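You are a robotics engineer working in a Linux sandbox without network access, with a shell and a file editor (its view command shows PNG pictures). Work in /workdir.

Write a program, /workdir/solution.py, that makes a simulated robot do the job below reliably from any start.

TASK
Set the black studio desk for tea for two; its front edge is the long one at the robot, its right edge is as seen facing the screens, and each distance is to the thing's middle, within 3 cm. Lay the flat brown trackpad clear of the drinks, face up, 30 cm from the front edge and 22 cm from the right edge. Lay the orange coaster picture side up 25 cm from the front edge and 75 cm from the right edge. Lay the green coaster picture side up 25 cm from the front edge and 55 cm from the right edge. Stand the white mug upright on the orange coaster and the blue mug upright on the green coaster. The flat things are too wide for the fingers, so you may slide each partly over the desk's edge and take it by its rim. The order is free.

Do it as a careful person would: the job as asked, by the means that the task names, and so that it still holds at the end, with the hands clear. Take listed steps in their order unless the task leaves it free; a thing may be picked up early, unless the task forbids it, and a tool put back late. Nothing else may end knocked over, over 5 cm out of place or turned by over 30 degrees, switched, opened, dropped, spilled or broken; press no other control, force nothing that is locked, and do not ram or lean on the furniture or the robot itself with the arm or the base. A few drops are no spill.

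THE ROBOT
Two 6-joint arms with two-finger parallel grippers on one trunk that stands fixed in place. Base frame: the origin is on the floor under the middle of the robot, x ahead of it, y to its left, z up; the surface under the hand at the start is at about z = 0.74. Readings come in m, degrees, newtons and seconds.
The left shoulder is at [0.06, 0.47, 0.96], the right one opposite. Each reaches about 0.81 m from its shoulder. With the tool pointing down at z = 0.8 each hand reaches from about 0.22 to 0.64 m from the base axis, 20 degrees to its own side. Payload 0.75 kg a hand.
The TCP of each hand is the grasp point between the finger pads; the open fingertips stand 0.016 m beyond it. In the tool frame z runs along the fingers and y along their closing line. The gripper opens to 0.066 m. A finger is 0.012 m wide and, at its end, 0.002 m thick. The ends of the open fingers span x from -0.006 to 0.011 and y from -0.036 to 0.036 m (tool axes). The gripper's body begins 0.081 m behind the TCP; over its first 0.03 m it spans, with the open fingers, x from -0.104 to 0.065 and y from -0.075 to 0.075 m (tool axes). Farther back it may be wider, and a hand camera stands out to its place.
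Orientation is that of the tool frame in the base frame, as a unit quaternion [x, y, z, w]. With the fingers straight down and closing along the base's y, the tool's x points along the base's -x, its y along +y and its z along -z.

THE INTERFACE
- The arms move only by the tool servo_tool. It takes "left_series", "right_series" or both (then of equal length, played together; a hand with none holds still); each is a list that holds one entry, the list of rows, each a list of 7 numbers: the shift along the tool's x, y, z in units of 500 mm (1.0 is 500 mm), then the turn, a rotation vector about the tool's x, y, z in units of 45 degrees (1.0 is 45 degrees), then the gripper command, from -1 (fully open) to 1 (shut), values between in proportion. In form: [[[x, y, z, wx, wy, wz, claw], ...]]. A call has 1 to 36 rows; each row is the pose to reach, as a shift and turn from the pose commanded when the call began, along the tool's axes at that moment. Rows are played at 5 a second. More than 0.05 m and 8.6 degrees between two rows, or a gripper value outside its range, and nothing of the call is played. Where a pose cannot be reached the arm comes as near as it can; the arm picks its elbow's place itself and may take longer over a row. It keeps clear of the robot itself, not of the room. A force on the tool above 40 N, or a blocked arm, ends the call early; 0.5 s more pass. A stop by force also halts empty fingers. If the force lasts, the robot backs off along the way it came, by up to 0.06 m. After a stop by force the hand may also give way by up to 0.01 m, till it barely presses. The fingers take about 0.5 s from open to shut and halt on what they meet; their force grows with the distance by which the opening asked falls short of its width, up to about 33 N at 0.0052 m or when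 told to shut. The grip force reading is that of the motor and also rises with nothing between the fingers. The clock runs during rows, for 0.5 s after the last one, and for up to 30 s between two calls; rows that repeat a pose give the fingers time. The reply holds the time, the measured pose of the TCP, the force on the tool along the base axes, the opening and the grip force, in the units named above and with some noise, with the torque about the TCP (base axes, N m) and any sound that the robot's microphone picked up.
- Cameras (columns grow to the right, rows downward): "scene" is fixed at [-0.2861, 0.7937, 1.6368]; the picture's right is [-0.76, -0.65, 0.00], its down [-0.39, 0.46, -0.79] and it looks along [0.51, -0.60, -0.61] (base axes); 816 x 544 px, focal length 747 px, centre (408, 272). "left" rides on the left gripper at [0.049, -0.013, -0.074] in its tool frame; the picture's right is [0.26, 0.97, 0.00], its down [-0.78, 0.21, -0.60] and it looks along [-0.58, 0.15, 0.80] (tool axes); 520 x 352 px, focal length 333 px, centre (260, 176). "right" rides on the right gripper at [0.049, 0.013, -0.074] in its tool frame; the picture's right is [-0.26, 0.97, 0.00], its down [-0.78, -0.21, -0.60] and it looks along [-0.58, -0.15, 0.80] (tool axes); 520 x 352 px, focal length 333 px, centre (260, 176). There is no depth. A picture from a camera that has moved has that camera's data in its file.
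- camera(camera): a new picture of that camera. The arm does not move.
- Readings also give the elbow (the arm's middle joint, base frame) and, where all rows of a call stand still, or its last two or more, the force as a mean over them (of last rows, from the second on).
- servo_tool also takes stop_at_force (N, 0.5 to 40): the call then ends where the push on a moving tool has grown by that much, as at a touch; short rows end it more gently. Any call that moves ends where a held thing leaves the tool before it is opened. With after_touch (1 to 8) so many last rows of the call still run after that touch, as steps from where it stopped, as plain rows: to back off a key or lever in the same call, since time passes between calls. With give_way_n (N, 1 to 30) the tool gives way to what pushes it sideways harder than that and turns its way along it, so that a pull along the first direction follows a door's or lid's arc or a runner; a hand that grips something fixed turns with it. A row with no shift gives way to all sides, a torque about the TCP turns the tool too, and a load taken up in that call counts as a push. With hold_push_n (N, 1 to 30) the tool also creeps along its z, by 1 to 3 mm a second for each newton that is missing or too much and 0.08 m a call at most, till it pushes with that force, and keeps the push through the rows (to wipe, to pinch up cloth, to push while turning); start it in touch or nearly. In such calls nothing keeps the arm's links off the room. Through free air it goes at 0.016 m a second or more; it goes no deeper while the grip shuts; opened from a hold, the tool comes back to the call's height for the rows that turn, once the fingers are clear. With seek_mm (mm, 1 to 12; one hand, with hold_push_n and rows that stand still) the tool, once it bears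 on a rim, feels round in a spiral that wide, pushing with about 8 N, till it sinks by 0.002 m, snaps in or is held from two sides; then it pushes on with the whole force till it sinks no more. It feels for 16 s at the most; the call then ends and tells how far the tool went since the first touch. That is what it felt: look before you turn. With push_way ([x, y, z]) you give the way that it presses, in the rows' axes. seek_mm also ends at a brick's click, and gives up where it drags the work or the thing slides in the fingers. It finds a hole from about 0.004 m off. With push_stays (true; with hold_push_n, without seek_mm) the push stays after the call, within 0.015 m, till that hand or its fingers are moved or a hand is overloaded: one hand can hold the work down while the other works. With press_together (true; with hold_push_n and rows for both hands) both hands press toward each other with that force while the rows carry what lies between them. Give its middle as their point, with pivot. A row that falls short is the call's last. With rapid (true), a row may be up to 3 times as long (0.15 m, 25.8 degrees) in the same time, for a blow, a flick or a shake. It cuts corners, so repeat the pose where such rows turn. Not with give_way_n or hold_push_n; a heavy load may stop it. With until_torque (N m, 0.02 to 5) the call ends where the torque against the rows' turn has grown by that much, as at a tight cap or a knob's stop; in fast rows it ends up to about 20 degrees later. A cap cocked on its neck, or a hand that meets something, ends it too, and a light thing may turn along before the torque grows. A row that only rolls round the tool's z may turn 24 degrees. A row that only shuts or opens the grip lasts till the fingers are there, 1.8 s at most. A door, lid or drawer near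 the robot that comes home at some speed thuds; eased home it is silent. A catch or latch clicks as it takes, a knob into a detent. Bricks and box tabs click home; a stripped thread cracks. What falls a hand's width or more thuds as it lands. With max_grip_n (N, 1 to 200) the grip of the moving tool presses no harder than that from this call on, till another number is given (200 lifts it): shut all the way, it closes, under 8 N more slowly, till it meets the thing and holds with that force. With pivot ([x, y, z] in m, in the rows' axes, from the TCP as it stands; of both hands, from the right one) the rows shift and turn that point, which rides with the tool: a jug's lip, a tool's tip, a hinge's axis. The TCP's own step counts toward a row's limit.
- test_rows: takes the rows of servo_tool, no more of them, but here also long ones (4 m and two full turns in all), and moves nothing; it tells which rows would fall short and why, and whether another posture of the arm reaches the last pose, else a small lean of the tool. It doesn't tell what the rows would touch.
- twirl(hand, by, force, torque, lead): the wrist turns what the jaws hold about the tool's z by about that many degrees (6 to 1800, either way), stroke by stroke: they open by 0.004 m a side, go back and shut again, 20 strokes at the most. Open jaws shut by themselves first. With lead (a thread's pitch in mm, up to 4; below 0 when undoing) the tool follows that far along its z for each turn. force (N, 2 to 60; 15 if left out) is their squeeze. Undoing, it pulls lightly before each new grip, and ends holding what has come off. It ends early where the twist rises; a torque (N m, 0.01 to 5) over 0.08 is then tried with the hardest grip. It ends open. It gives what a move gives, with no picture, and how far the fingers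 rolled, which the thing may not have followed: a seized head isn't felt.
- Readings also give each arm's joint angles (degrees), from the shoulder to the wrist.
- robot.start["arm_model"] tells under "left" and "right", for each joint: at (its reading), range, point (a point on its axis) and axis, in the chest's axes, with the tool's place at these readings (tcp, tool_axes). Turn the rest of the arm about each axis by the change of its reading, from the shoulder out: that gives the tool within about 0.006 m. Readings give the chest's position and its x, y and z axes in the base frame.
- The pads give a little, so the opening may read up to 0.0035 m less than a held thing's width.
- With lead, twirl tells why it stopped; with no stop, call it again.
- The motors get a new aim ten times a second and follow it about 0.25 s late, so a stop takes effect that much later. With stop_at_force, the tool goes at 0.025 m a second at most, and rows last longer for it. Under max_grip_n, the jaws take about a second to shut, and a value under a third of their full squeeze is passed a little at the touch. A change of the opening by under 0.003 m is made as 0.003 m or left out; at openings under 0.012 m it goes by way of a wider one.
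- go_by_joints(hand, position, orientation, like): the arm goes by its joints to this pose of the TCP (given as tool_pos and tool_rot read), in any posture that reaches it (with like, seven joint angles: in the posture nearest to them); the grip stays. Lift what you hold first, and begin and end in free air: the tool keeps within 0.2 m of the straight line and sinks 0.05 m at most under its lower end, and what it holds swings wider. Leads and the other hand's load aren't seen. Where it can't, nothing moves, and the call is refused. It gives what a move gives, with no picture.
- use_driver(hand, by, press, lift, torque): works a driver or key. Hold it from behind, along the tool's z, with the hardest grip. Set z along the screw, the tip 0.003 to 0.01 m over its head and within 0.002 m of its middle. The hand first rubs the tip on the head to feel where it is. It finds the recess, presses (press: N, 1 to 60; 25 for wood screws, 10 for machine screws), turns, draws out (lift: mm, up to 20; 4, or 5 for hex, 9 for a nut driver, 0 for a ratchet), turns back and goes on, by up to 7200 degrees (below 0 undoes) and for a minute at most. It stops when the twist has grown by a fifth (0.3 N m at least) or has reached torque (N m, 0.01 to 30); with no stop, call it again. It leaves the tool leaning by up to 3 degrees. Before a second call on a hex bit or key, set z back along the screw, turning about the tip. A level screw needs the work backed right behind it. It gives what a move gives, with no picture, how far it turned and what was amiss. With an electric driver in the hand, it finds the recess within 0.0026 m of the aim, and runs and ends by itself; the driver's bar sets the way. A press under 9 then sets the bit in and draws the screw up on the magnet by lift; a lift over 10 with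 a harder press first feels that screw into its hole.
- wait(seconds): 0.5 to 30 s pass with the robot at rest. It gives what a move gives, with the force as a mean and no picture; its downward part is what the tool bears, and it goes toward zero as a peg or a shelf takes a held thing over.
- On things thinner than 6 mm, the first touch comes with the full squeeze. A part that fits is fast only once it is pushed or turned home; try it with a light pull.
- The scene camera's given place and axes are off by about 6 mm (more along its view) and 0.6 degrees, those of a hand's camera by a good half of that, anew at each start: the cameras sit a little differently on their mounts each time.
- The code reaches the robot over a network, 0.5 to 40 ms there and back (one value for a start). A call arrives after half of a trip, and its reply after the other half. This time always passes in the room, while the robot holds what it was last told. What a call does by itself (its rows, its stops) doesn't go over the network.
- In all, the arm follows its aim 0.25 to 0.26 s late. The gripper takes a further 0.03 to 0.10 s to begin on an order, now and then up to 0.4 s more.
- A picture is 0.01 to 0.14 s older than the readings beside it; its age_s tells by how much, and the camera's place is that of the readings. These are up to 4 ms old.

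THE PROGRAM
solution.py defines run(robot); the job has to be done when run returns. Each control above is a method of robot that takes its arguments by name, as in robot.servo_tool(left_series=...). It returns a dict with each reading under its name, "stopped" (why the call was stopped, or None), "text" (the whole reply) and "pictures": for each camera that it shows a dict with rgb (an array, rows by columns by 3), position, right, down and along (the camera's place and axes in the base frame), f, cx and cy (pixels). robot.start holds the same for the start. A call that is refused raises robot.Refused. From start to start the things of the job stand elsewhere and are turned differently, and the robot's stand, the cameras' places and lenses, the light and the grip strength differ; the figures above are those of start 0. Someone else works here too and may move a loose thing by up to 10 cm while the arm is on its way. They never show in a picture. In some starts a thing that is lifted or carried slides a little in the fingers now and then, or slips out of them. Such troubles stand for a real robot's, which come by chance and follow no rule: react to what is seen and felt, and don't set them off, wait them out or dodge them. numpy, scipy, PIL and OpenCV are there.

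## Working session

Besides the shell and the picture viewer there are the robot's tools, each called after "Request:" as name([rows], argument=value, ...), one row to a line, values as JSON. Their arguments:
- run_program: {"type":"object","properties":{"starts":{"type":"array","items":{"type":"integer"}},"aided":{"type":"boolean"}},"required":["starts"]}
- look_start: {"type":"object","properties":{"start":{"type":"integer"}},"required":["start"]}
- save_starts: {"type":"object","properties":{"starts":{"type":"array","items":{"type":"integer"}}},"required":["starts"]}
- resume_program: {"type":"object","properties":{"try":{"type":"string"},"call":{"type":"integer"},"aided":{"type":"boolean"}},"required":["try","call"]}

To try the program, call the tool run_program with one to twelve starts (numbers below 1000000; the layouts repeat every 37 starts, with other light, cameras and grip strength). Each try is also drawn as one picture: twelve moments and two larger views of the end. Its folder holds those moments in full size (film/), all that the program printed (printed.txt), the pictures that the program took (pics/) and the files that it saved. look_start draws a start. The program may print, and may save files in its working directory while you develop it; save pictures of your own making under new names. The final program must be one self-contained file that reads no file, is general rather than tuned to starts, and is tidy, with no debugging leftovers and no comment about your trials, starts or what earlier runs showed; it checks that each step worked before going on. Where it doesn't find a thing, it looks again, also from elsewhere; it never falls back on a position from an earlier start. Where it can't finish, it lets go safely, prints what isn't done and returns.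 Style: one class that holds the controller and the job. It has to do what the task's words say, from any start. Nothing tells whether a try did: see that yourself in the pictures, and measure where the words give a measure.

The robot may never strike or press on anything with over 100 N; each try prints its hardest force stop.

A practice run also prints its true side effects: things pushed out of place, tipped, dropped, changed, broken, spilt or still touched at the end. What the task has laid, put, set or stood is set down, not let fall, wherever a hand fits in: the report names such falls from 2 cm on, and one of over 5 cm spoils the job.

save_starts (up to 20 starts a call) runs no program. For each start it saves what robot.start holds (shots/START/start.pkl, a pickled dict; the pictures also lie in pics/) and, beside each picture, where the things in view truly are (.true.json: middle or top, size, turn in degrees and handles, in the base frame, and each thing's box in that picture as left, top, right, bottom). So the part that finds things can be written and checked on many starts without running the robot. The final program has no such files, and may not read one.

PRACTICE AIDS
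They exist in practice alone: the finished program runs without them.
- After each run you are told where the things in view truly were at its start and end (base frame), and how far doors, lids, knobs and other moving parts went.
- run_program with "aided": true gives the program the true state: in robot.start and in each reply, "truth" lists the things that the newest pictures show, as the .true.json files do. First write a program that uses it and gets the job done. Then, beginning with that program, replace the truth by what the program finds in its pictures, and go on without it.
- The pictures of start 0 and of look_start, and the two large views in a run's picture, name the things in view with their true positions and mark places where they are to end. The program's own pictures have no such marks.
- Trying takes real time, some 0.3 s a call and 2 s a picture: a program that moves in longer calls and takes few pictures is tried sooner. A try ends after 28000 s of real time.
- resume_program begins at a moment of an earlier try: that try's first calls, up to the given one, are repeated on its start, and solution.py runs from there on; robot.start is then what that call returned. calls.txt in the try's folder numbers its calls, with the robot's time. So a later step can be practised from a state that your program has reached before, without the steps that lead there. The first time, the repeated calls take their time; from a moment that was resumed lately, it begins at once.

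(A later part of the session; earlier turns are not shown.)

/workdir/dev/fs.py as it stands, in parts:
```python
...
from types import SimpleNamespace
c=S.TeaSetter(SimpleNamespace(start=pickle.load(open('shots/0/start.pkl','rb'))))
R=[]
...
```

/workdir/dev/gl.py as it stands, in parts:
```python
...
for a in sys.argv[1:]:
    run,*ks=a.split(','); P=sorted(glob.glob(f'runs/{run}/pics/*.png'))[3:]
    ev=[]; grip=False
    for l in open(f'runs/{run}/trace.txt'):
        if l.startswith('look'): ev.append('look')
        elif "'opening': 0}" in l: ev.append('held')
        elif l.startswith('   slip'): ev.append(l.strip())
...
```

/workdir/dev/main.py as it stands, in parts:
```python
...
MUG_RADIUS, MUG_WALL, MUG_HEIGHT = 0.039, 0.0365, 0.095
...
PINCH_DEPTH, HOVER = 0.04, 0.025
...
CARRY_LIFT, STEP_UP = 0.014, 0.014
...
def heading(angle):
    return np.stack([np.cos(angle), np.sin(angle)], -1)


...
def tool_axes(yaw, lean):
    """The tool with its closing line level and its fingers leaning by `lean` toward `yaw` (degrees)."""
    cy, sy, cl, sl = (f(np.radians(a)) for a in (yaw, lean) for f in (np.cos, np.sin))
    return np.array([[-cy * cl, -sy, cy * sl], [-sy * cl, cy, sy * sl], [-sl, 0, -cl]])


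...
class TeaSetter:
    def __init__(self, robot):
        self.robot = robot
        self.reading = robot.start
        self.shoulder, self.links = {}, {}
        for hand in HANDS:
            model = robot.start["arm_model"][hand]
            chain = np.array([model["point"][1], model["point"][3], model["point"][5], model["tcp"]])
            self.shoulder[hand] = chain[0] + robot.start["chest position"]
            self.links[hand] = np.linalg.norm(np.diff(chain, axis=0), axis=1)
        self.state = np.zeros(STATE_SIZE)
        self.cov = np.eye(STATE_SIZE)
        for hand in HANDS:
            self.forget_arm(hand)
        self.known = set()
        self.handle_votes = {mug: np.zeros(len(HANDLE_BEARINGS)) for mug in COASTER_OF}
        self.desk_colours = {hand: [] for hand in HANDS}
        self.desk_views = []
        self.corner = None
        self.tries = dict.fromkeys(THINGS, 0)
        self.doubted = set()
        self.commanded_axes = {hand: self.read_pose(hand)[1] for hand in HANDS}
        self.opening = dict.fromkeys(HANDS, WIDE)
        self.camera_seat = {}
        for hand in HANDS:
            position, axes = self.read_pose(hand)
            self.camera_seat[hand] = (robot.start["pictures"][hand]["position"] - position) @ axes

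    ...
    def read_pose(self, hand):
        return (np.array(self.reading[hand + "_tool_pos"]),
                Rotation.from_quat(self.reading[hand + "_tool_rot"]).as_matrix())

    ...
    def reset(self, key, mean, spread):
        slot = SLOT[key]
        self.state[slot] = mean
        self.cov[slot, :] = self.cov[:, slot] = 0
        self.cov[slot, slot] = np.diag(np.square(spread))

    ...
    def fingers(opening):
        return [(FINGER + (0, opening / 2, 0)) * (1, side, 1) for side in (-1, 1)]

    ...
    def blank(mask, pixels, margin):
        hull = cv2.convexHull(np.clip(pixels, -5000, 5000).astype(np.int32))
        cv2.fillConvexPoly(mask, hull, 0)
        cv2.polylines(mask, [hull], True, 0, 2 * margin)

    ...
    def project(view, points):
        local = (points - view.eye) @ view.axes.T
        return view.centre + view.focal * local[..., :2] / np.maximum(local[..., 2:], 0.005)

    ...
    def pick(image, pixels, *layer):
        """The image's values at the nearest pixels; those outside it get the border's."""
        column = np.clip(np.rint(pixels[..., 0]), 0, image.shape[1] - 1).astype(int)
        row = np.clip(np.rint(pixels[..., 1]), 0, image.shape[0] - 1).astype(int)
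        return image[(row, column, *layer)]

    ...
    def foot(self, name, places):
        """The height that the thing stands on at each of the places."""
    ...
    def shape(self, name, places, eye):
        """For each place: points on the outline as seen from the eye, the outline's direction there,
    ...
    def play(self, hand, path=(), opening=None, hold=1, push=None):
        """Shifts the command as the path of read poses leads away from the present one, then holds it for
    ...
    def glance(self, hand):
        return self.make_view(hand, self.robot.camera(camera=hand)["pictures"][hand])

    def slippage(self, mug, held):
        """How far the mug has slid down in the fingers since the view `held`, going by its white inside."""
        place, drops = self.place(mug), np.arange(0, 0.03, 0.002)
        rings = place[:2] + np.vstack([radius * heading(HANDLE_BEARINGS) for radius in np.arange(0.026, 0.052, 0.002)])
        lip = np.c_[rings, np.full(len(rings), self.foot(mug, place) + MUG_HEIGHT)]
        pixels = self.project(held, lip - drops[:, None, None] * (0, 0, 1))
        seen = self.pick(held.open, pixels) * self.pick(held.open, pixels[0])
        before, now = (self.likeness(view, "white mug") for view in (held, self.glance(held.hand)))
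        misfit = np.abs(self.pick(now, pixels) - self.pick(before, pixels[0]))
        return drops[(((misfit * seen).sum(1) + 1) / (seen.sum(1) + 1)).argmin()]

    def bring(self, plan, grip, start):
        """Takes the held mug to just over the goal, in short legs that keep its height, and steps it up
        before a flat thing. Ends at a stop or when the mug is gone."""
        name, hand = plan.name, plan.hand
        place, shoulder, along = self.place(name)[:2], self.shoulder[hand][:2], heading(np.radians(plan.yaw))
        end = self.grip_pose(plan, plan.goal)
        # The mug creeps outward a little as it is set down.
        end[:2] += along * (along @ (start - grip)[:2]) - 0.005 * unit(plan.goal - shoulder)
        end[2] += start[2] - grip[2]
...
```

View /workdir/dev/v.png

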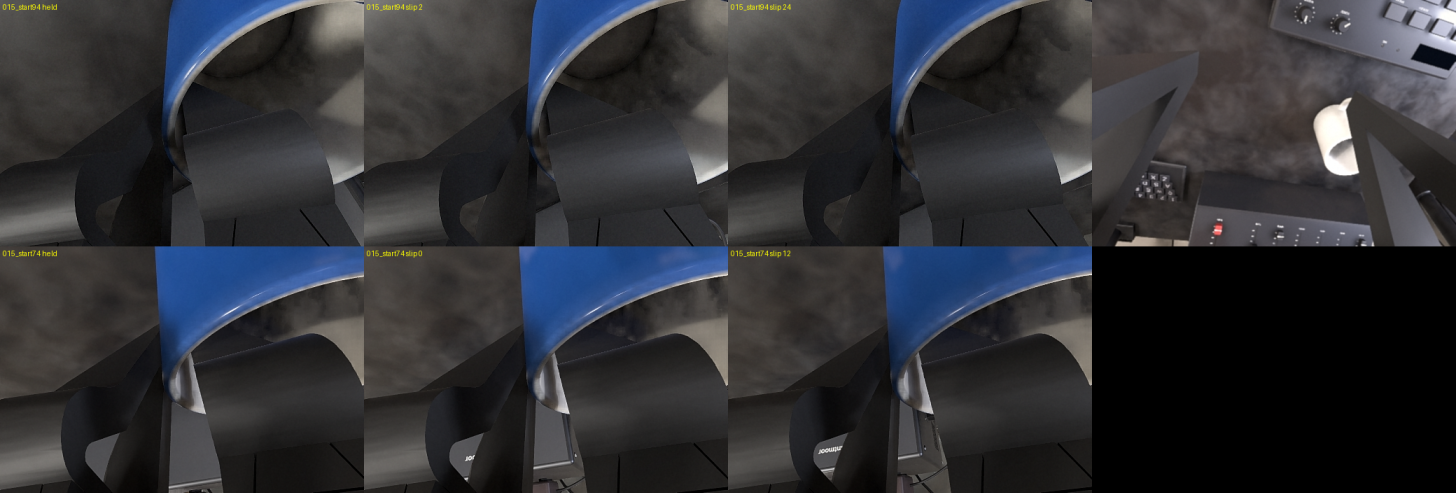

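```bash
cd /workdir && cat > dev/sl.py <<'E'
import sys,re,glob,cv2,pickle,numpy as np
sys.path.insert(0,'dev'); import main as S
from types import SimpleNamespace as N
from scipy.spatial.transform import Rotation
import json
st=pickle.load(open('shots/0/start.pkl','rb')); c=S.TeaSetter(N(start=st))
def cases(run):
    P=iter(sorted(glob.glob(f'{run}/pics/*.png'))[3:]); out=[]
    def img(p): a=cv2.imread(p)[...,::-1].astype(np.float32); return a
    for l in open(f'{run}/trace.txt'):
        if l.startswith('PLAN'):
            hand='left' if ' left ' in l else 'right'; name=l.split()[1]; place=np.array(re.search(r'from \[([^\]]*)\]',l)[1].split(),float)/1e3
        elif l.startswith('look'): next(P)
        elif l.startswith('   mv'):
            m=re.search(r'\[([^\]]*)\] lack .* q \[[^\]]*\] \[([^\]]*)\] \(([^)]*)\)',l)
            if not m: continue
            pose=np.array(m[1].split(),float); z=float(m[3].split(',')[2])*1e3; rel=pose[2]-z
            if "'opening': 0}" in l:
                p=next(P); ax=S.tool_axes(*pose[3:]); pos0,ax0=c.read_pose(hand); pic=st['pictures'][hand]; J=json.load(open(p[:-3]+'json'))
                v=N(eye=pose[:3]/1e3+ax@c.camera_seat[hand],axes=np.array([pic['right'],pic['down'],pic['along']])@ax0@ax.T,focal=pic['f'],centre=np.array([259.5,175.5]))
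                a=img(p); d=np.percentile(a,40)+1; v.image=cv2.GaussianBlur(a/d,(0,0),1); v.open=np.ones(a.shape[:2],np.uint8)
                for f in c.fingers(.0045): c.blank(v.open,c.project(v,f@ax.T+pose[:3]/1e3),12)
                v.open[:3]=v.open[-3:]=v.open[:,:3]=v.open[:,-3:]=0
                rel0=rel; out.append((name,v,place,.835+.006*(z>743),[]))
        elif l.startswith('   slip'): out[-1][4].append((N(image=cv2.GaussianBlur(img(next(P))/d,(0,0),1)),rel-rel0))
    return out
def measure(held,now,place,top):
    drops=np.arange(0,0.03,0.002)
    rings=place[:2]+np.vstack([r*S.heading(np.radians(np.arange(0,360,4))) for r in np.arange(0.028,0.048,0.001)])
    px=c.project(held,np.c_[rings,np.full(len(rings),top)]-drops[:,None,None]*(0,0,1))
    seen=c.pick(held.open,px)*c.pick(held.open,px[0])
    def edges(v):
        g=np.sqrt(cv2.GaussianBlur(v.image,(0,0),2)); 
        return np.dstack([cv2.GaussianBlur(cv2.Sobel(g,cv2.CV_32F,*o),(0,0),SIG) for o in((1,0),(0,1))])
    a=c.pick(edges(held),px[0]); b=c.pick(edges(now),px)
    score=((a*b).sum(-1)*seen).sum(1)/np.sqrt(((b*b).sum(-1)*seen).sum(1)*((a*a).sum(-1)*seen[0]).sum()+1e-9)
    return drops[score.argmax()],score.max(),score[0]
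SIG=float(sys.argv[1])
for run in sorted(sum((glob.glob(a) for a in sys.argv[2:]),[])):
    for name,held,place,top,L in cases(run):
        R=[measure(held,n,place,top) for n,_ in L]
        if R and (max(r[0] for r in R)>.003 or max(t for _,t in L)>7 or min(r[1] for r in R)<.6): print(run[5:],name,'true',[int(t) for _,t in L],'got',[int(r[0]*1e3) for r in R],'ncc %.2f at0 %.2f'%(min(r[1] for r in R),min(r[2] for r in R)))
E
python3 dev/sl.py 3 'runs/01[45]_*'; echo;  python3 dev/sl.py 7 'runs/01[45]_*'
```

```text
014_start1 blue true [11, 12, 11, 11, 11, 11, 11] got [14, 14, 14, 14, 14, 14, 14] ncc 0.30 at0 0.20
014_start61 blue true [1, 0, 0, 0, 1, 0] got [18, 18, 14, 14, 20, 16] ncc 0.11 at0 -0.12
015_start73 white true [0, 1, 1, 0, 1, 0, 0] got [10, 2, 10, 10, 10, 2, 2] ncc 0.93 at0 0.52
015_start78 blue true [5, 5, 5, 5, 4, 5, 5] got [4, 4, 4, 4, 4, 4, 4] ncc 0.65 at0 -0.01
015_start83 blue true [2, 1, 6, 6, 6, 6, 6] got [2, 2, 4, 4, 4, 4, 4] ncc 0.60 at0 0.05
015_start86 blue true [1, 0, 0, 0, 1, 0, -1] got [2, 2, 2, 2, 2, 2, 2] ncc 0.53 at0 0.02

014_start1 blue true [11, 12, 11, 11, 11, 11, 11] got [2, 14, 14, 14, 14, 14, 14] ncc 0.41 at0 0.32
014_start61 blue true [1, 0, 0, 0, 1, 0] got [0, 0, 0, 0, 0, 0] ncc 0.45 at0 0.45
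015_start78 blue true [5, 5, 5, 5, 4, 5, 5] got [4, 4, 4, 4, 4, 4, 4] ncc 0.84 at0 0.19
015_start83 blue true [2, 1, 6, 6, 6, 6, 6] got [0, 0, 4, 4, 4, 4, 4] ncc 0.80 at0 0.12
```

```bash
cd /workdir && python3 - <<'E'
s=open('dev/main.py').read()
a=s.index('    def slippage(self, mug, held):'); b=s.index('    def bring(self, plan, grip, start):')
s=s[:a]+'''    def slippage(self, mug, held):
        """How far the mug has slid down in the fingers since the view `held`, going by the edges of its lip."""
        place, drops = self.place(mug), np.arange(0, 0.03, 0.002)
        ring = heading(np.radians(np.arange(0, 360, 4)))
        band = place[:2] + np.vstack([radius * ring for radius in np.arange(0.028, 0.048, 0.001)])
        lip = np.c_[band, np.full(len(band), self.foot(mug, place) + MUG_HEIGHT)]
        pixels = self.project(held, lip - drops[:, None, None] * (0, 0, 1))
        seen = (self.pick(held.open, pixels) * self.pick(held.open, pixels[0]))[..., None]
        before, now = (np.dstack(np.gradient(cv2.GaussianBlur(np.sqrt(view.image), (0, 0), 7), axis=(0, 1)))
                       for view in (held, self.glance(held.hand)))
        before, now = self.pick(before, pixels[0]), self.pick(now, pixels) * seen
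        match = (before * now).sum((1, 2)) / (np.linalg.norm(now, axis=(1, 2)) + 1e-9)
        return drops[match.argmax()]

'''+s[b:]
open('dev/main.py','w').write(s)
t=open('dev/sl.py').read()
a=t.index('def measure'); b=t.index('SIG=')
t=t[:a]+'''def measure(held,now,place,top):
    held.hand='left'; c.glance=lambda h:now; c.reset('blue mug',np.r_[place,0],[1]*3); c.foot=lambda *a:top-S.MUG_HEIGHT
    return c.slippage('blue mug',held),1,1
'''+t[b:]
open('dev/sl2.py','w').write(t)
E
time python3 dev/sl2.py 7 'runs/01[45]_*'; cat dev/main.py dev/wrap.py > solution.py; sed -n '/    def is_there/,/# -* the job/p' dev/main.py
```

```text
014_start1 blue true [11, 12, 11, 11, 11, 11, 11] got [2, 14, 14, 14, 14, 14, 14] ncc 1.00 at0 1.00
015_start78 blue true [5, 5, 5, 5, 4, 5, 5] got [4, 4, 4, 4, 4, 4, 4] ncc 1.00 at0 1.00
015_start83 blue true [2, 1, 6, 6, 6, 6, 6] got [0, 0, 4, 4, 4, 4, 4] ncc 1.00 at0 1.00
    def is_there(self, plan):
        """Looks whether the thing is still where the hand is going. If it is not made out, that counts
        as a no only once: it is then looked up anew from above."""
        verdict = self.look(plan.hand).verdicts[plan.name]
        if verdict is None and plan.name not in self.doubted:
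            self.doubted.add(plan.name)
            return False
        return verdict != "moved"

    def approach(self, plan, opening, heights):
        """Lowers the fingers through these heights over the grip, with a look before each step."""
        name, hand = plan.name, plan.hand
        hover = raised(self.grip_pose(plan, self.place(name)), heights[0])
        if not (self.travel(hand, above(hover)) and self.reach(hand, hover, within=0.01, rounds=2)):
            return False
        for height in heights[1:]:
            if not self.is_there(plan):
                return False
            self.opening[hand] = opening
            pose = raised(self.grip_pose(plan, self.place(name)), height)
            if not self.reach(hand, pose, within=0.006 if height else 0.004, step=0.012, rounds=3):
                return False
        return True

    def expect(self, plan, start):
        """Notes where the thing should now be, going by the hand's way since `start`."""
        place = self.place(plan.name)
        place[:2] += self.pose(plan.hand)[:2] - start[:2]
        self.reset(plan.name, place, (0.01, 0.01, 0.2))
        self.doubted.discard(plan.name)
        if plan.name in COASTER_OF:
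            self.handle_votes[plan.name] *= 0.3

    def slide(self, plan):
        """Presses the flat thing with two fingertips and slides it to the plan's goal."""
        name, hand = plan.name, plan.hand
        if not self.approach(plan, PRESS, (HOVER, 0.008)):
            return
        push = min(8 + 3 * (name == "trackpad") + 2 * self.tries[name], 16)
        grip = self.grip_pose(plan, self.place(name))
        if not self.play(hand, hold=10, push=push):
            return
        start = self.pose(hand)
        end = self.grip_pose(plan, plan.goal, 1) + (start - grip) * (1, 1, 1, 0, 0)
        for _ in range(4):
            if not self.move(hand, end, step=0.01, hold=2, push=push):
                break
            end[2] = self.pose(hand)[2]
            if np.linalg.norm(self.pose(hand)[:2] - end[:2]) < 0.004:
                break
        self.expect(plan, start)

    def holds(self, hand):
        return 0.0015 < self.reading[hand + "_grip_width"] < 0.013

    def is_borne(self, hand):
        """Whether something pushes up on the hand or on what it holds."""
        return self.reading[hand + "_wrist_force"][2] > 7

    def carry(self, plan):
        """Pinches the mug's wall, carries it low over the desk and sets it down at the plan's goal."""
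        name, hand = plan.name, plan.hand
        if not (self.approach(plan, PINCH, (PINCH_DEPTH + HOVER, PINCH_DEPTH + 0.006, 0)) and self.is_there(plan)):
            return
        grip = self.grip_pose(plan, self.place(name))
        if self.pose(hand)[2] > grip[2] + 0.008:
            return
        self.play(hand, opening=0, hold=4)
        start = self.pose(hand)
        if self.holds(hand):
            self.bring(plan, grip, start)
        self.set_down(hand)
        self.expect(plan, start)

    def glance(self, hand):
        return self.make_view(hand, self.robot.camera(camera=hand)["pictures"][hand])

    def slippage(self, mug, held):
        """How far the mug has slid down in the fingers since the view `held`, going by the edges of its lip."""
        place, drops = self.place(mug), np.arange(0, 0.03, 0.002)
        ring = heading(np.radians(np.arange(0, 360, 4)))
        band = place[:2] + np.vstack([radius * ring for radius in np.arange(0.028, 0.048, 0.001)])
        lip = np.c_[band, np.full(len(band), self.foot(mug, place) + MUG_HEIGHT)]
        pixels = self.project(held, lip - drops[:, None, None] * (0, 0, 1))
        seen = (self.pick(held.open, pixels) * self.pick(held.open, pixels[0]))[..., None]
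        before, now = (np.dstack(np.gradient(cv2.GaussianBlur(np.sqrt(view.image), (0, 0), 7), axis=(0, 1)))
                       for view in (held, self.glance(held.hand)))
        before, now = self.pick(before, pixels[0]), self.pick(now, pixels) * seen
        match = (before * now).sum((1, 2)) / (np.linalg.norm(now, axis=(1, 2)) + 1e-9)
        return drops[match.argmax()]

    def bring(self, plan, grip, start):
        """Takes the held mug to just over the goal, in short legs that keep its height, and steps it up
        before a flat thing. Ends at a stop or when the mug is gone."""
        name, hand = plan.name, plan.hand
        place, shoulder, along = self.place(name)[:2], self.shoulder[hand][:2], heading(np.radians(plan.yaw))
        end = self.grip_pose(plan, plan.goal)
        # The mug creeps outward a little as it is set down.
        end[:2] += along * (along @ (start - grip)[:2]) - 0.005 * unit(plan.goal - shoulder)
        end[2] += start[2] - grip[2]
        low = start[2] + DESK_Z - self.foot(name, place) + CARRY_LIFT
        flats = self.blocks({flat: self.place(flat) for flat in self.known & set(FLATS)})
        way = np.linspace(start[:2], end[:2], int(np.linalg.norm(end[:2] - start[:2]) / 0.018) + 2)
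        held = self.glance(hand)
        height = slack = slip = 0
        for here, there in zip(way, way[1:]):
            near_flat = self.gap(np.r_[place + there - way[0], 0][None], flats) < MUG_RADIUS + 0.012
            drags = height and self.is_borne(hand)
            slip = max(slip, self.slippage(name, held)) if near_flat else slip
            wanted = max(low + (STEP_UP + slip / 2) * near_flat, height + 0.006 * drags)
            if wanted > height + 0.003:
                height, slack = wanted, 0.03 * np.linalg.norm(here - shoulder)
                if not self.reach(hand, np.r_[here, height, end[3:]], step=0.012, rounds=6):
                    return
            # Going outward lowers the shoulder, whose friction must first be turned round.
            sink = slack * (np.linalg.norm(there - shoulder) > np.linalg.norm(here - shoulder) + 0.002)
            slack -= sink
            if not (self.holds(hand) and self.move(hand, np.r_[there, height - sink, end[3:]], step=0.01, hold=0)):
                return
        for _ in range(5):
            target = end + (0, 0, max(slip, 0.004) - slack, 0, 0)
            arrived = self.is_borne(hand) or np.linalg.norm(self.pose(hand)[:3] - target[:3]) < 0.003
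            if arrived or not (self.holds(hand) and self.move(hand, target, step=0.008)):
                return
            slack = 0

    def set_down(self, hand):
        """Lowers a held mug until it sinks no more, and lets go."""
        heights = []
        while self.holds(hand) and len(heights) < 5 and (len(heights) < 2 or heights[-1] < heights[-2] - 0.002):
            self.play(hand, hold=5 if heights else 10, push=4)
            heights.append(self.pose(hand)[2])
        if self.reading[hand + "_grip_width"] > 0.0015:
            self.play(hand, opening=PINCH, hold=3)

    # ---------------------------------------------------------------- the job
real	0m6.365s
user	0m6.198s
sys	0m0.272s
```

```bash
cd /workdir && python3 - <<'E'
s=open('dev/main.py').read()
s=s.replace('''            wanted = max(low + (STEP_UP + slip / 2) * near_flat, height + 0.006 * drags)
''','''            if slip > PINCH_DEPTH / 2:
                return
            wanted = max(low + (STEP_UP + slip / 2) * near_flat, height + 0.006 * drags)
''').replace('''        before a flat thing. Ends at a stop or when the mug is gone."""''','''        before a flat thing. Ends at a stop, or when the mug has slid far or is gone."""''')
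open('dev/main.py','w').write(s)
E
cat > dev/drop.py <<'E'

class Drop(Dev):
    def slippage(s, mug, held):
        n = s.__dict__.setdefault('n', {}); n[mug] = n.get(mug, 0) + 1
        k = 2 + (int(abs(s.robot.start['left_tool_pos'][0]) * 1e4) + len(mug)) % 4
        if n[mug] == k:
            s.p('   FORCED DROP', k); s.play(held.hand, opening=0.02, hold=3); s.play(held.hand, opening=0, hold=3)
        return super().slippage(mug, held)
Dev_ = Dev
def run(robot):
    d = Drop(robot)
    try: d.run()
    finally:
        pickle.dump(d.L, open('log.pkl', 'wb')); d.p('END', d.reading['clock'], d.corner, d.tries, time.process_time())
E
cat dev/main.py dev/wrap.py dev/drop.py > solution.py
```

```text
(no output)
```

Request:
run_program(starts=[39,54,63], aided=true)

```text
start 39: the program ran to its end; ended at 641 s after 455 calls; force stops 1, the hardest at 40 N; side effects: none; picture: runs/016_start39/film.png
truly, at the start (base frame, m): trackpad middle [0.311, -0.252, 0.744], turned -93.0 degrees; studio desk top top [0.605, 0.09, 0.74], turned -90.0 degrees; printed coaster middle [0.391, 0.161, 0.743], turned -107.0 degrees; printed coaster middle [0.334, -0.03, 0.743], turned -63.0 degrees; mug middle [0.491, 0.438, 0.787], turned -11.0 degrees; mug middle [0.556, -0.157, 0.787], turned -170.0 degrees; stream music knob middle [0.352, 0.36, 0.779], turned to 135.0 degrees (shut 0.0, open 270.0); stream alerts knob middle [0.302, 0.36, 0.779], turned to 135.0 degrees (shut 0.0, open 270.0); stream voice knob middle [0.352, 0.41, 0.779], turned to 0.0 degrees (shut 0.0, open 270.0); stream game knob middle [0.302, 0.41, 0.779], turned to 135.0 degrees (shut 0.0, open 270.0); stream break button middle [0.32, 0.472, 0.773], slid to -0.0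 (shut 0.0, open 0.003); backup drive plug middle [0.75, -0.148, 0.79], turned 82.0 degrees; stream outro button middle [0.289, 0.472, 0.773], slid to -0.0 (shut 0.0, open 0.003); stream controller middle [0.322, 0.465, 0.755], turned -90.0 degrees; enter key middle [0.722, -0.06, 0.753], slid to -0.0 (shut 0.0, open 0.003); stream screen button middle [0.32, 0.508, 0.773], slid to -0.0 (shut 0.0, open 0.003)
truly, at the end (base frame, m): trackpad middle [0.55, -0.329, 0.744], turned -93.0 degrees; studio desk top top [0.605, 0.09, 0.74], turned -90.0 degrees; printed coaster middle [0.508, 0.193, 0.743], turned -107.0 degrees; printed coaster middle [0.5, -0.001, 0.743], turned -63.0 degrees; mug middle [0.505, 0.273, 0.79], turned -8.0 degrees; mug middle [0.517, -0.058, 0.792], turned -163.0 degrees; stream alerts knob middle [0.302, 0.36, 0.779], turned to 135.0 degrees (shut 0.0, open 270.0); stream game knob middle [0.302, 0.41, 0.779], turned to 135.0 degrees (shut 0.0, open 270.0); stream music knob middle [0.352, 0.36, 0.779], turned to 135.0 degrees (shut 0.0, open 270.0); stream voice knob middle [0.352, 0.41, 0.779], turned to 0.0 degrees (shut 0.0, open 270.0); stream outro button middle [0.289, 0.472, 0.773], slid to -0.0 (shut 0.0, open 0.003); stream break button middle [0.32, 0.472, 0.773], slid to -0.0 (shut 0.0, open 0.003); stream intro button middle [0.289, 0.508, 0.773], slid to -0.0 (shut 0.0, open 0.003); stream controller middle [0.322, 0.465, 0.755], turned -90.0 degrees; stream screen button middle [0.32, 0.508, 0.773], slid to -0.0 (shut 0.0, open 0.003); stream clip button middle [0.289, 0.544, 0.773], slid to -0.0 (shut 0.0, open 0.003)
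truly, parts that move: stream music knob turns from 0 (shut) to 270 (open) degrees: 135 at the start, 135 to 135 on the way, 135 at the end; stream alerts knob turns from 0 (shut) to 270 (open) degrees: 135 at the start, 135 to 135 on the way, 135 at the end; stream voice knob turns from 0 (shut) to 270 (open) degrees: 0 at the start, 0 to 0 on the way, 0 at the end; stream game knob turns from 0 (shut) to 270 (open) degrees: 135 at the start, 135 to 135 on the way, 135 at the end; stream break button slides from 0 (shut) to 3 (open) mm: -0 at the start, -0 to -0 on the way, -0 at the end; stream outro button slides from 0 (shut) to 3 (open) mm: -0 at the start, -0 to -0 on the way, -0 at the end; enter key slides from 0 (shut) to 3 (open) mm: -0 at the start, -0 to -0 on the way, -0 at the end; stream screen button slides from 0 (shut) to 3 (open) mm: -0 at the start, -0 to -0 on the way, -0 at the end
Done: the trackpad is 0.3 cm from its place.
Done: the orange coaster is 0.9 cm from its place.
Done: the green coaster is 0.3 cm from its place.
Not done: the white mug, as it or its place was not found.
Not done: the blue mug, as it or its place was not found.

start 54: the program ran to its end; ended at 594 s after 436 calls; force stops 0; side effects: none; picture: runs/016_start54/film.png
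truly, at the start (base frame, m): trackpad middle [0.412, -0.288, 0.744], turned -93.0 degrees; studio desk top top [0.655, 0.09, 0.74], turned -90.0 degrees; printed coaster middle [0.363, 0.144, 0.743], turned 2.0 degrees; printed coaster middle [0.367, 0.004, 0.743], turned -86.0 degrees; mug middle [0.577, 0.335, 0.787], turned -131.0 degrees; mug middle [0.622, -0.138, 0.787], turned 23.0 degrees; stream alerts knob middle [0.352, 0.36, 0.779], turned to 135.0 degrees (shut 0.0, open 270.0); stream music knob middle [0.402, 0.36, 0.779], turned to 135.0 degrees (shut 0.0, open 270.0); stream game knob middle [0.352, 0.41, 0.779], turned to 135.0 degrees (shut 0.0, open 270.0); stream voice knob middle [0.402, 0.41, 0.779], turned to 0.0 degrees (shut 0.0, open 270.0); stream outro button middle [0.339, 0.472, 0.773], slid to -0.0 (shut 0.0, open 0.003); stream break button middle [0.37, 0.472, 0.773], slid to -0.0 (shut 0.0, open 0.003); stream controller middle [0.372, 0.465, 0.755], turned -90.0 degrees
truly, at the end (base frame, m): trackpad middle [0.598, -0.328, 0.744], turned -91.0 degrees; studio desk top top [0.655, 0.09, 0.74], turned -90.0 degrees; printed coaster middle [0.554, 0.202, 0.743], turned 0.0 degrees; printed coaster middle [0.547, 0.001, 0.743], turned -88.0 degrees; mug middle [0.547, 0.193, 0.793], turned -119.0 degrees; mug middle [0.566, 0.022, 0.793], turned 58.0 degrees; stream alerts knob middle [0.352, 0.36, 0.779], turned to 135.0 degrees (shut 0.0, open 270.0); stream game knob middle [0.352, 0.41, 0.779], turned to 135.0 degrees (shut 0.0, open 270.0); stream outro button middle [0.339, 0.472, 0.773], slid to -0.0 (shut 0.0, open 0.003); stream music knob middle [0.402, 0.36, 0.779], turned to 135.0 degrees (shut 0.0, open 270.0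); stream voice knob middle [0.402, 0.41, 0.779], turned to 0.0 degrees (shut 0.0, open 270.0); stream break button middle [0.37, 0.472, 0.773], slid to -0.0 (shut 0.0, open 0.003); stream intro button middle [0.339, 0.508, 0.773], slid to -0.0 (shut 0.0, open 0.003); stream screen button middle [0.37, 0.508, 0.773], slid to -0.0 (shut 0.0, open 0.003); stream controller middle [0.372, 0.465, 0.755], turned -90.0 degrees
truly, parts that move: stream alerts knob turns from 0 (shut) to 270 (open) degrees: 135 at the start, 135 to 135 on the way, 135 at the end; stream music knob turns from 0 (shut) to 270 (open) degrees: 135 at the start, 135 to 135 on the way, 135 at the end; stream game knob turns from 0 (shut) to 270 (open) degrees: 135 at the start, 135 to 135 on the way, 135 at the end; stream voice knob turns from 0 (shut) to 270 (open) degrees: 0 at the start, 0 to 0 on the way, 0 at the end; stream outro button slides from 0 (shut) to 3 (open) mm: -0 at the start, -0 to -0 on the way, -0 at the end; stream break button slides from 0 (shut) to 3 (open) mm: -0 at the start, -0 to -0 on the way, -0 at the end; stream screen button slides from 0 (shut) to 3 (open) mm: -0 at the start, -0 to -0 on the way, -0 at the end; stream intro button slides from 0 (shut) to 3 (open) mm: -0 at the start, -0 to -0 on the way, -0 at the end
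Done: the trackpad is 0.1 cm from its place.
Done: the orange coaster is 0.4 cm from its place.
Done: the green coaster is 0.6 cm from its place.
Done: the white mug is 0.4 cm from its place.
Done: the blue mug is 1.4 cm from its place.

start 63: the program ran to its end; ended at 399 s after 301 calls; force stops 0; side effects: none; picture: runs/016_start63/film.png
truly, at the start (base frame, m): trackpad middle [0.316, -0.309, 0.744], turned -93.0 degrees; studio desk top top [0.605, 0.04, 0.74], turned -90.0 degrees; printed coaster middle [0.352, 0.101, 0.743], turned -174.0 degrees; printed coaster middle [0.302, -0.068, 0.743], turned 149.0 degrees; mug middle [0.467, 0.314, 0.787], turned 71.0 degrees; mug middle [0.597, -0.217, 0.787], turned 112.0 degrees; stream music knob middle [0.352, 0.31, 0.779], turned to 135.0 degrees (shut 0.0, open 270.0); stream alerts knob middle [0.302, 0.31, 0.779], turned to 135.0 degrees (shut 0.0, open 270.0); stream voice knob middle [0.352, 0.36, 0.779], turned to 0.0 degrees (shut 0.0, open 270.0); stream game knob middle [0.302, 0.36, 0.779], turned to 135.0 degrees (shut 0.0, open 270.0); stream break button middle [0.32, 0.422, 0.773], slid to -0.0 (shut 0.0, open 0.003); stream outro button middle [0.289, 0.422, 0.773], slid to -0.0 (shut 0.0, open 0.003); stream controller middle [0.322, 0.415, 0.755], turned -90.0 degrees; stream screen button middle [0.32, 0.458, 0.773], slid to -0.0 (shut 0.0, open 0.003); stream intro button middle [0.289, 0.458, 0.773], slid to -0.0 (shut 0.0, open 0.003); mixer main fader middle [0.71, 0.265, 0.85], slid to -0.0 (shut 0.0, open 0.06)
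truly, at the end (base frame, m): trackpad middle [0.548, -0.38, 0.744], turned -93.0 degrees; studio desk top top [0.605, 0.04, 0.74], turned -90.0 degrees; printed coaster middle [0.51, 0.139, 0.743], turned -171.0 degrees; printed coaster middle [0.51, -0.052, 0.743], turned 151.0 degrees; mug middle [0.509, 0.156, 0.793], turned 75.0 degrees; mug middle [0.503, -0.037, 0.793], turned 101.0 degrees; stream game knob middle [0.302, 0.36, 0.779], turned to 135.0 degrees (shut 0.0, open 270.0); stream voice knob middle [0.352, 0.36, 0.779], turned to 0.0 degrees (shut 0.0, open 270.0); stream outro button middle [0.289, 0.422, 0.773], slid to -0.0 (shut 0.0, open 0.003); stream alerts knob middle [0.302, 0.31, 0.779], turned to 135.0 degrees (shut 0.0, open 270.0); stream break button middle [0.32, 0.422, 0.773], slid to -0.0 (shut 0.0, open 0.003); stream music knob middle [0.352, 0.31, 0.779], turned to 135.0 degrees (shut 0.0, open 270.0); stream intro button middle [0.289, 0.458, 0.773], slid to -0.0 (shut 0.0, open 0.003); stream screen button middle [0.32, 0.458, 0.773], slid to -0.0 (shut 0.0, open 0.003); stream controller middle [0.322, 0.415, 0.755], turned -90.0 degrees; stream clip button middle [0.289, 0.494, 0.773], slid to -0.0 (shut 0.0, open 0.003)
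truly, parts that move: stream music knob turns from 0 (shut) to 270 (open) degrees: 135 at the start, 135 to 135 on the way, 135 at the end; stream alerts knob turns from 0 (shut) to 270 (open) degrees: 135 at the start, 135 to 135 on the way, 135 at the end; stream voice knob turns from 0 (shut) to 270 (open) degrees: 0 at the start, 0 to 0 on the way, 0 at the end; stream game knob turns from 0 (shut) to 270 (open) degrees: 135 at the start, 135 to 135 on the way, 135 at the end; stream break button slides from 0 (shut) to 3 (open) mm: -0 at the start, -0 to -0 on the way, -0 at the end; stream outro button slides from 0 (shut) to 3 (open) mm: -0 at the start, -0 to -0 on the way, -0 at the end; stream screen button slides from 0 (shut) to 3 (open) mm: -0 at the start, -0 to -0 on the way, -0 at the end; stream intro button slides from 0 (shut) to 3 (open) mm: -0 at the start, -0 to -0 on the way, -0 at the end
Done: the trackpad is 0.7 cm from its place.
Done: the orange coaster is 1.4 cm from its place.
Done: the green coaster is 0.9 cm from its place.
Done: the white mug is 0.5 cm from its place.
Done: the blue mug is 0.2 cm from its place.
```

```bash
cd /workdir; ls; ls dev runs | head -100; wc dev/main.py
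```

```text
dev
pics
runs
shots
solution.py
start0
dev:
ba.py
base.py
cal.py
carry.py
col.py
drop.py
e1.py
e2.py
e3.py
e4.py
fing.py
fs.py
gl.py
h59.py
main.py
main_v1.py
main_v2.py
mosaic.png
mosaic.py
ov.py
p1.py
q.py
rp.py
sheet.py
sheet0.png
sheet1.png
sheet2.png
sheet3.png
sheet4.png
sheet5.png
sheet6.png
short.sh
sl.py
sl2.py
sum.sh
t1.py
t2.py
tab.py
tp.py
tri.py
ts.py
ts0.txt
ts1.txt
v.png
v1.png
v2.py
v_007_start21.png
v_007_start31.png
v_007_start35.png
wrap.py
z.py

runs:
002_start1
004_start0
005_start1
005_start8
006_start6
007_start12
007_start20
007_start21
007_start23
007_start31
007_start35
007_start4
007_start9
008_start0
009_start1
009_start35
009_start8
010_start1
010_start35
010_start40
010_start47
011_start1
011_start35
011_start47
012_start39
012_start42
012_start44
012_start48
012_start50
012_start51
012_start52
012_start53
013_start54
013_start55
013_start56
013_start59
013_start61
013_start62
013_start63
013_start64
013_start65
013_start66
013_start67
013_start69
014_start1
014_start61
 1052  6642 57678 dev/main.py
```

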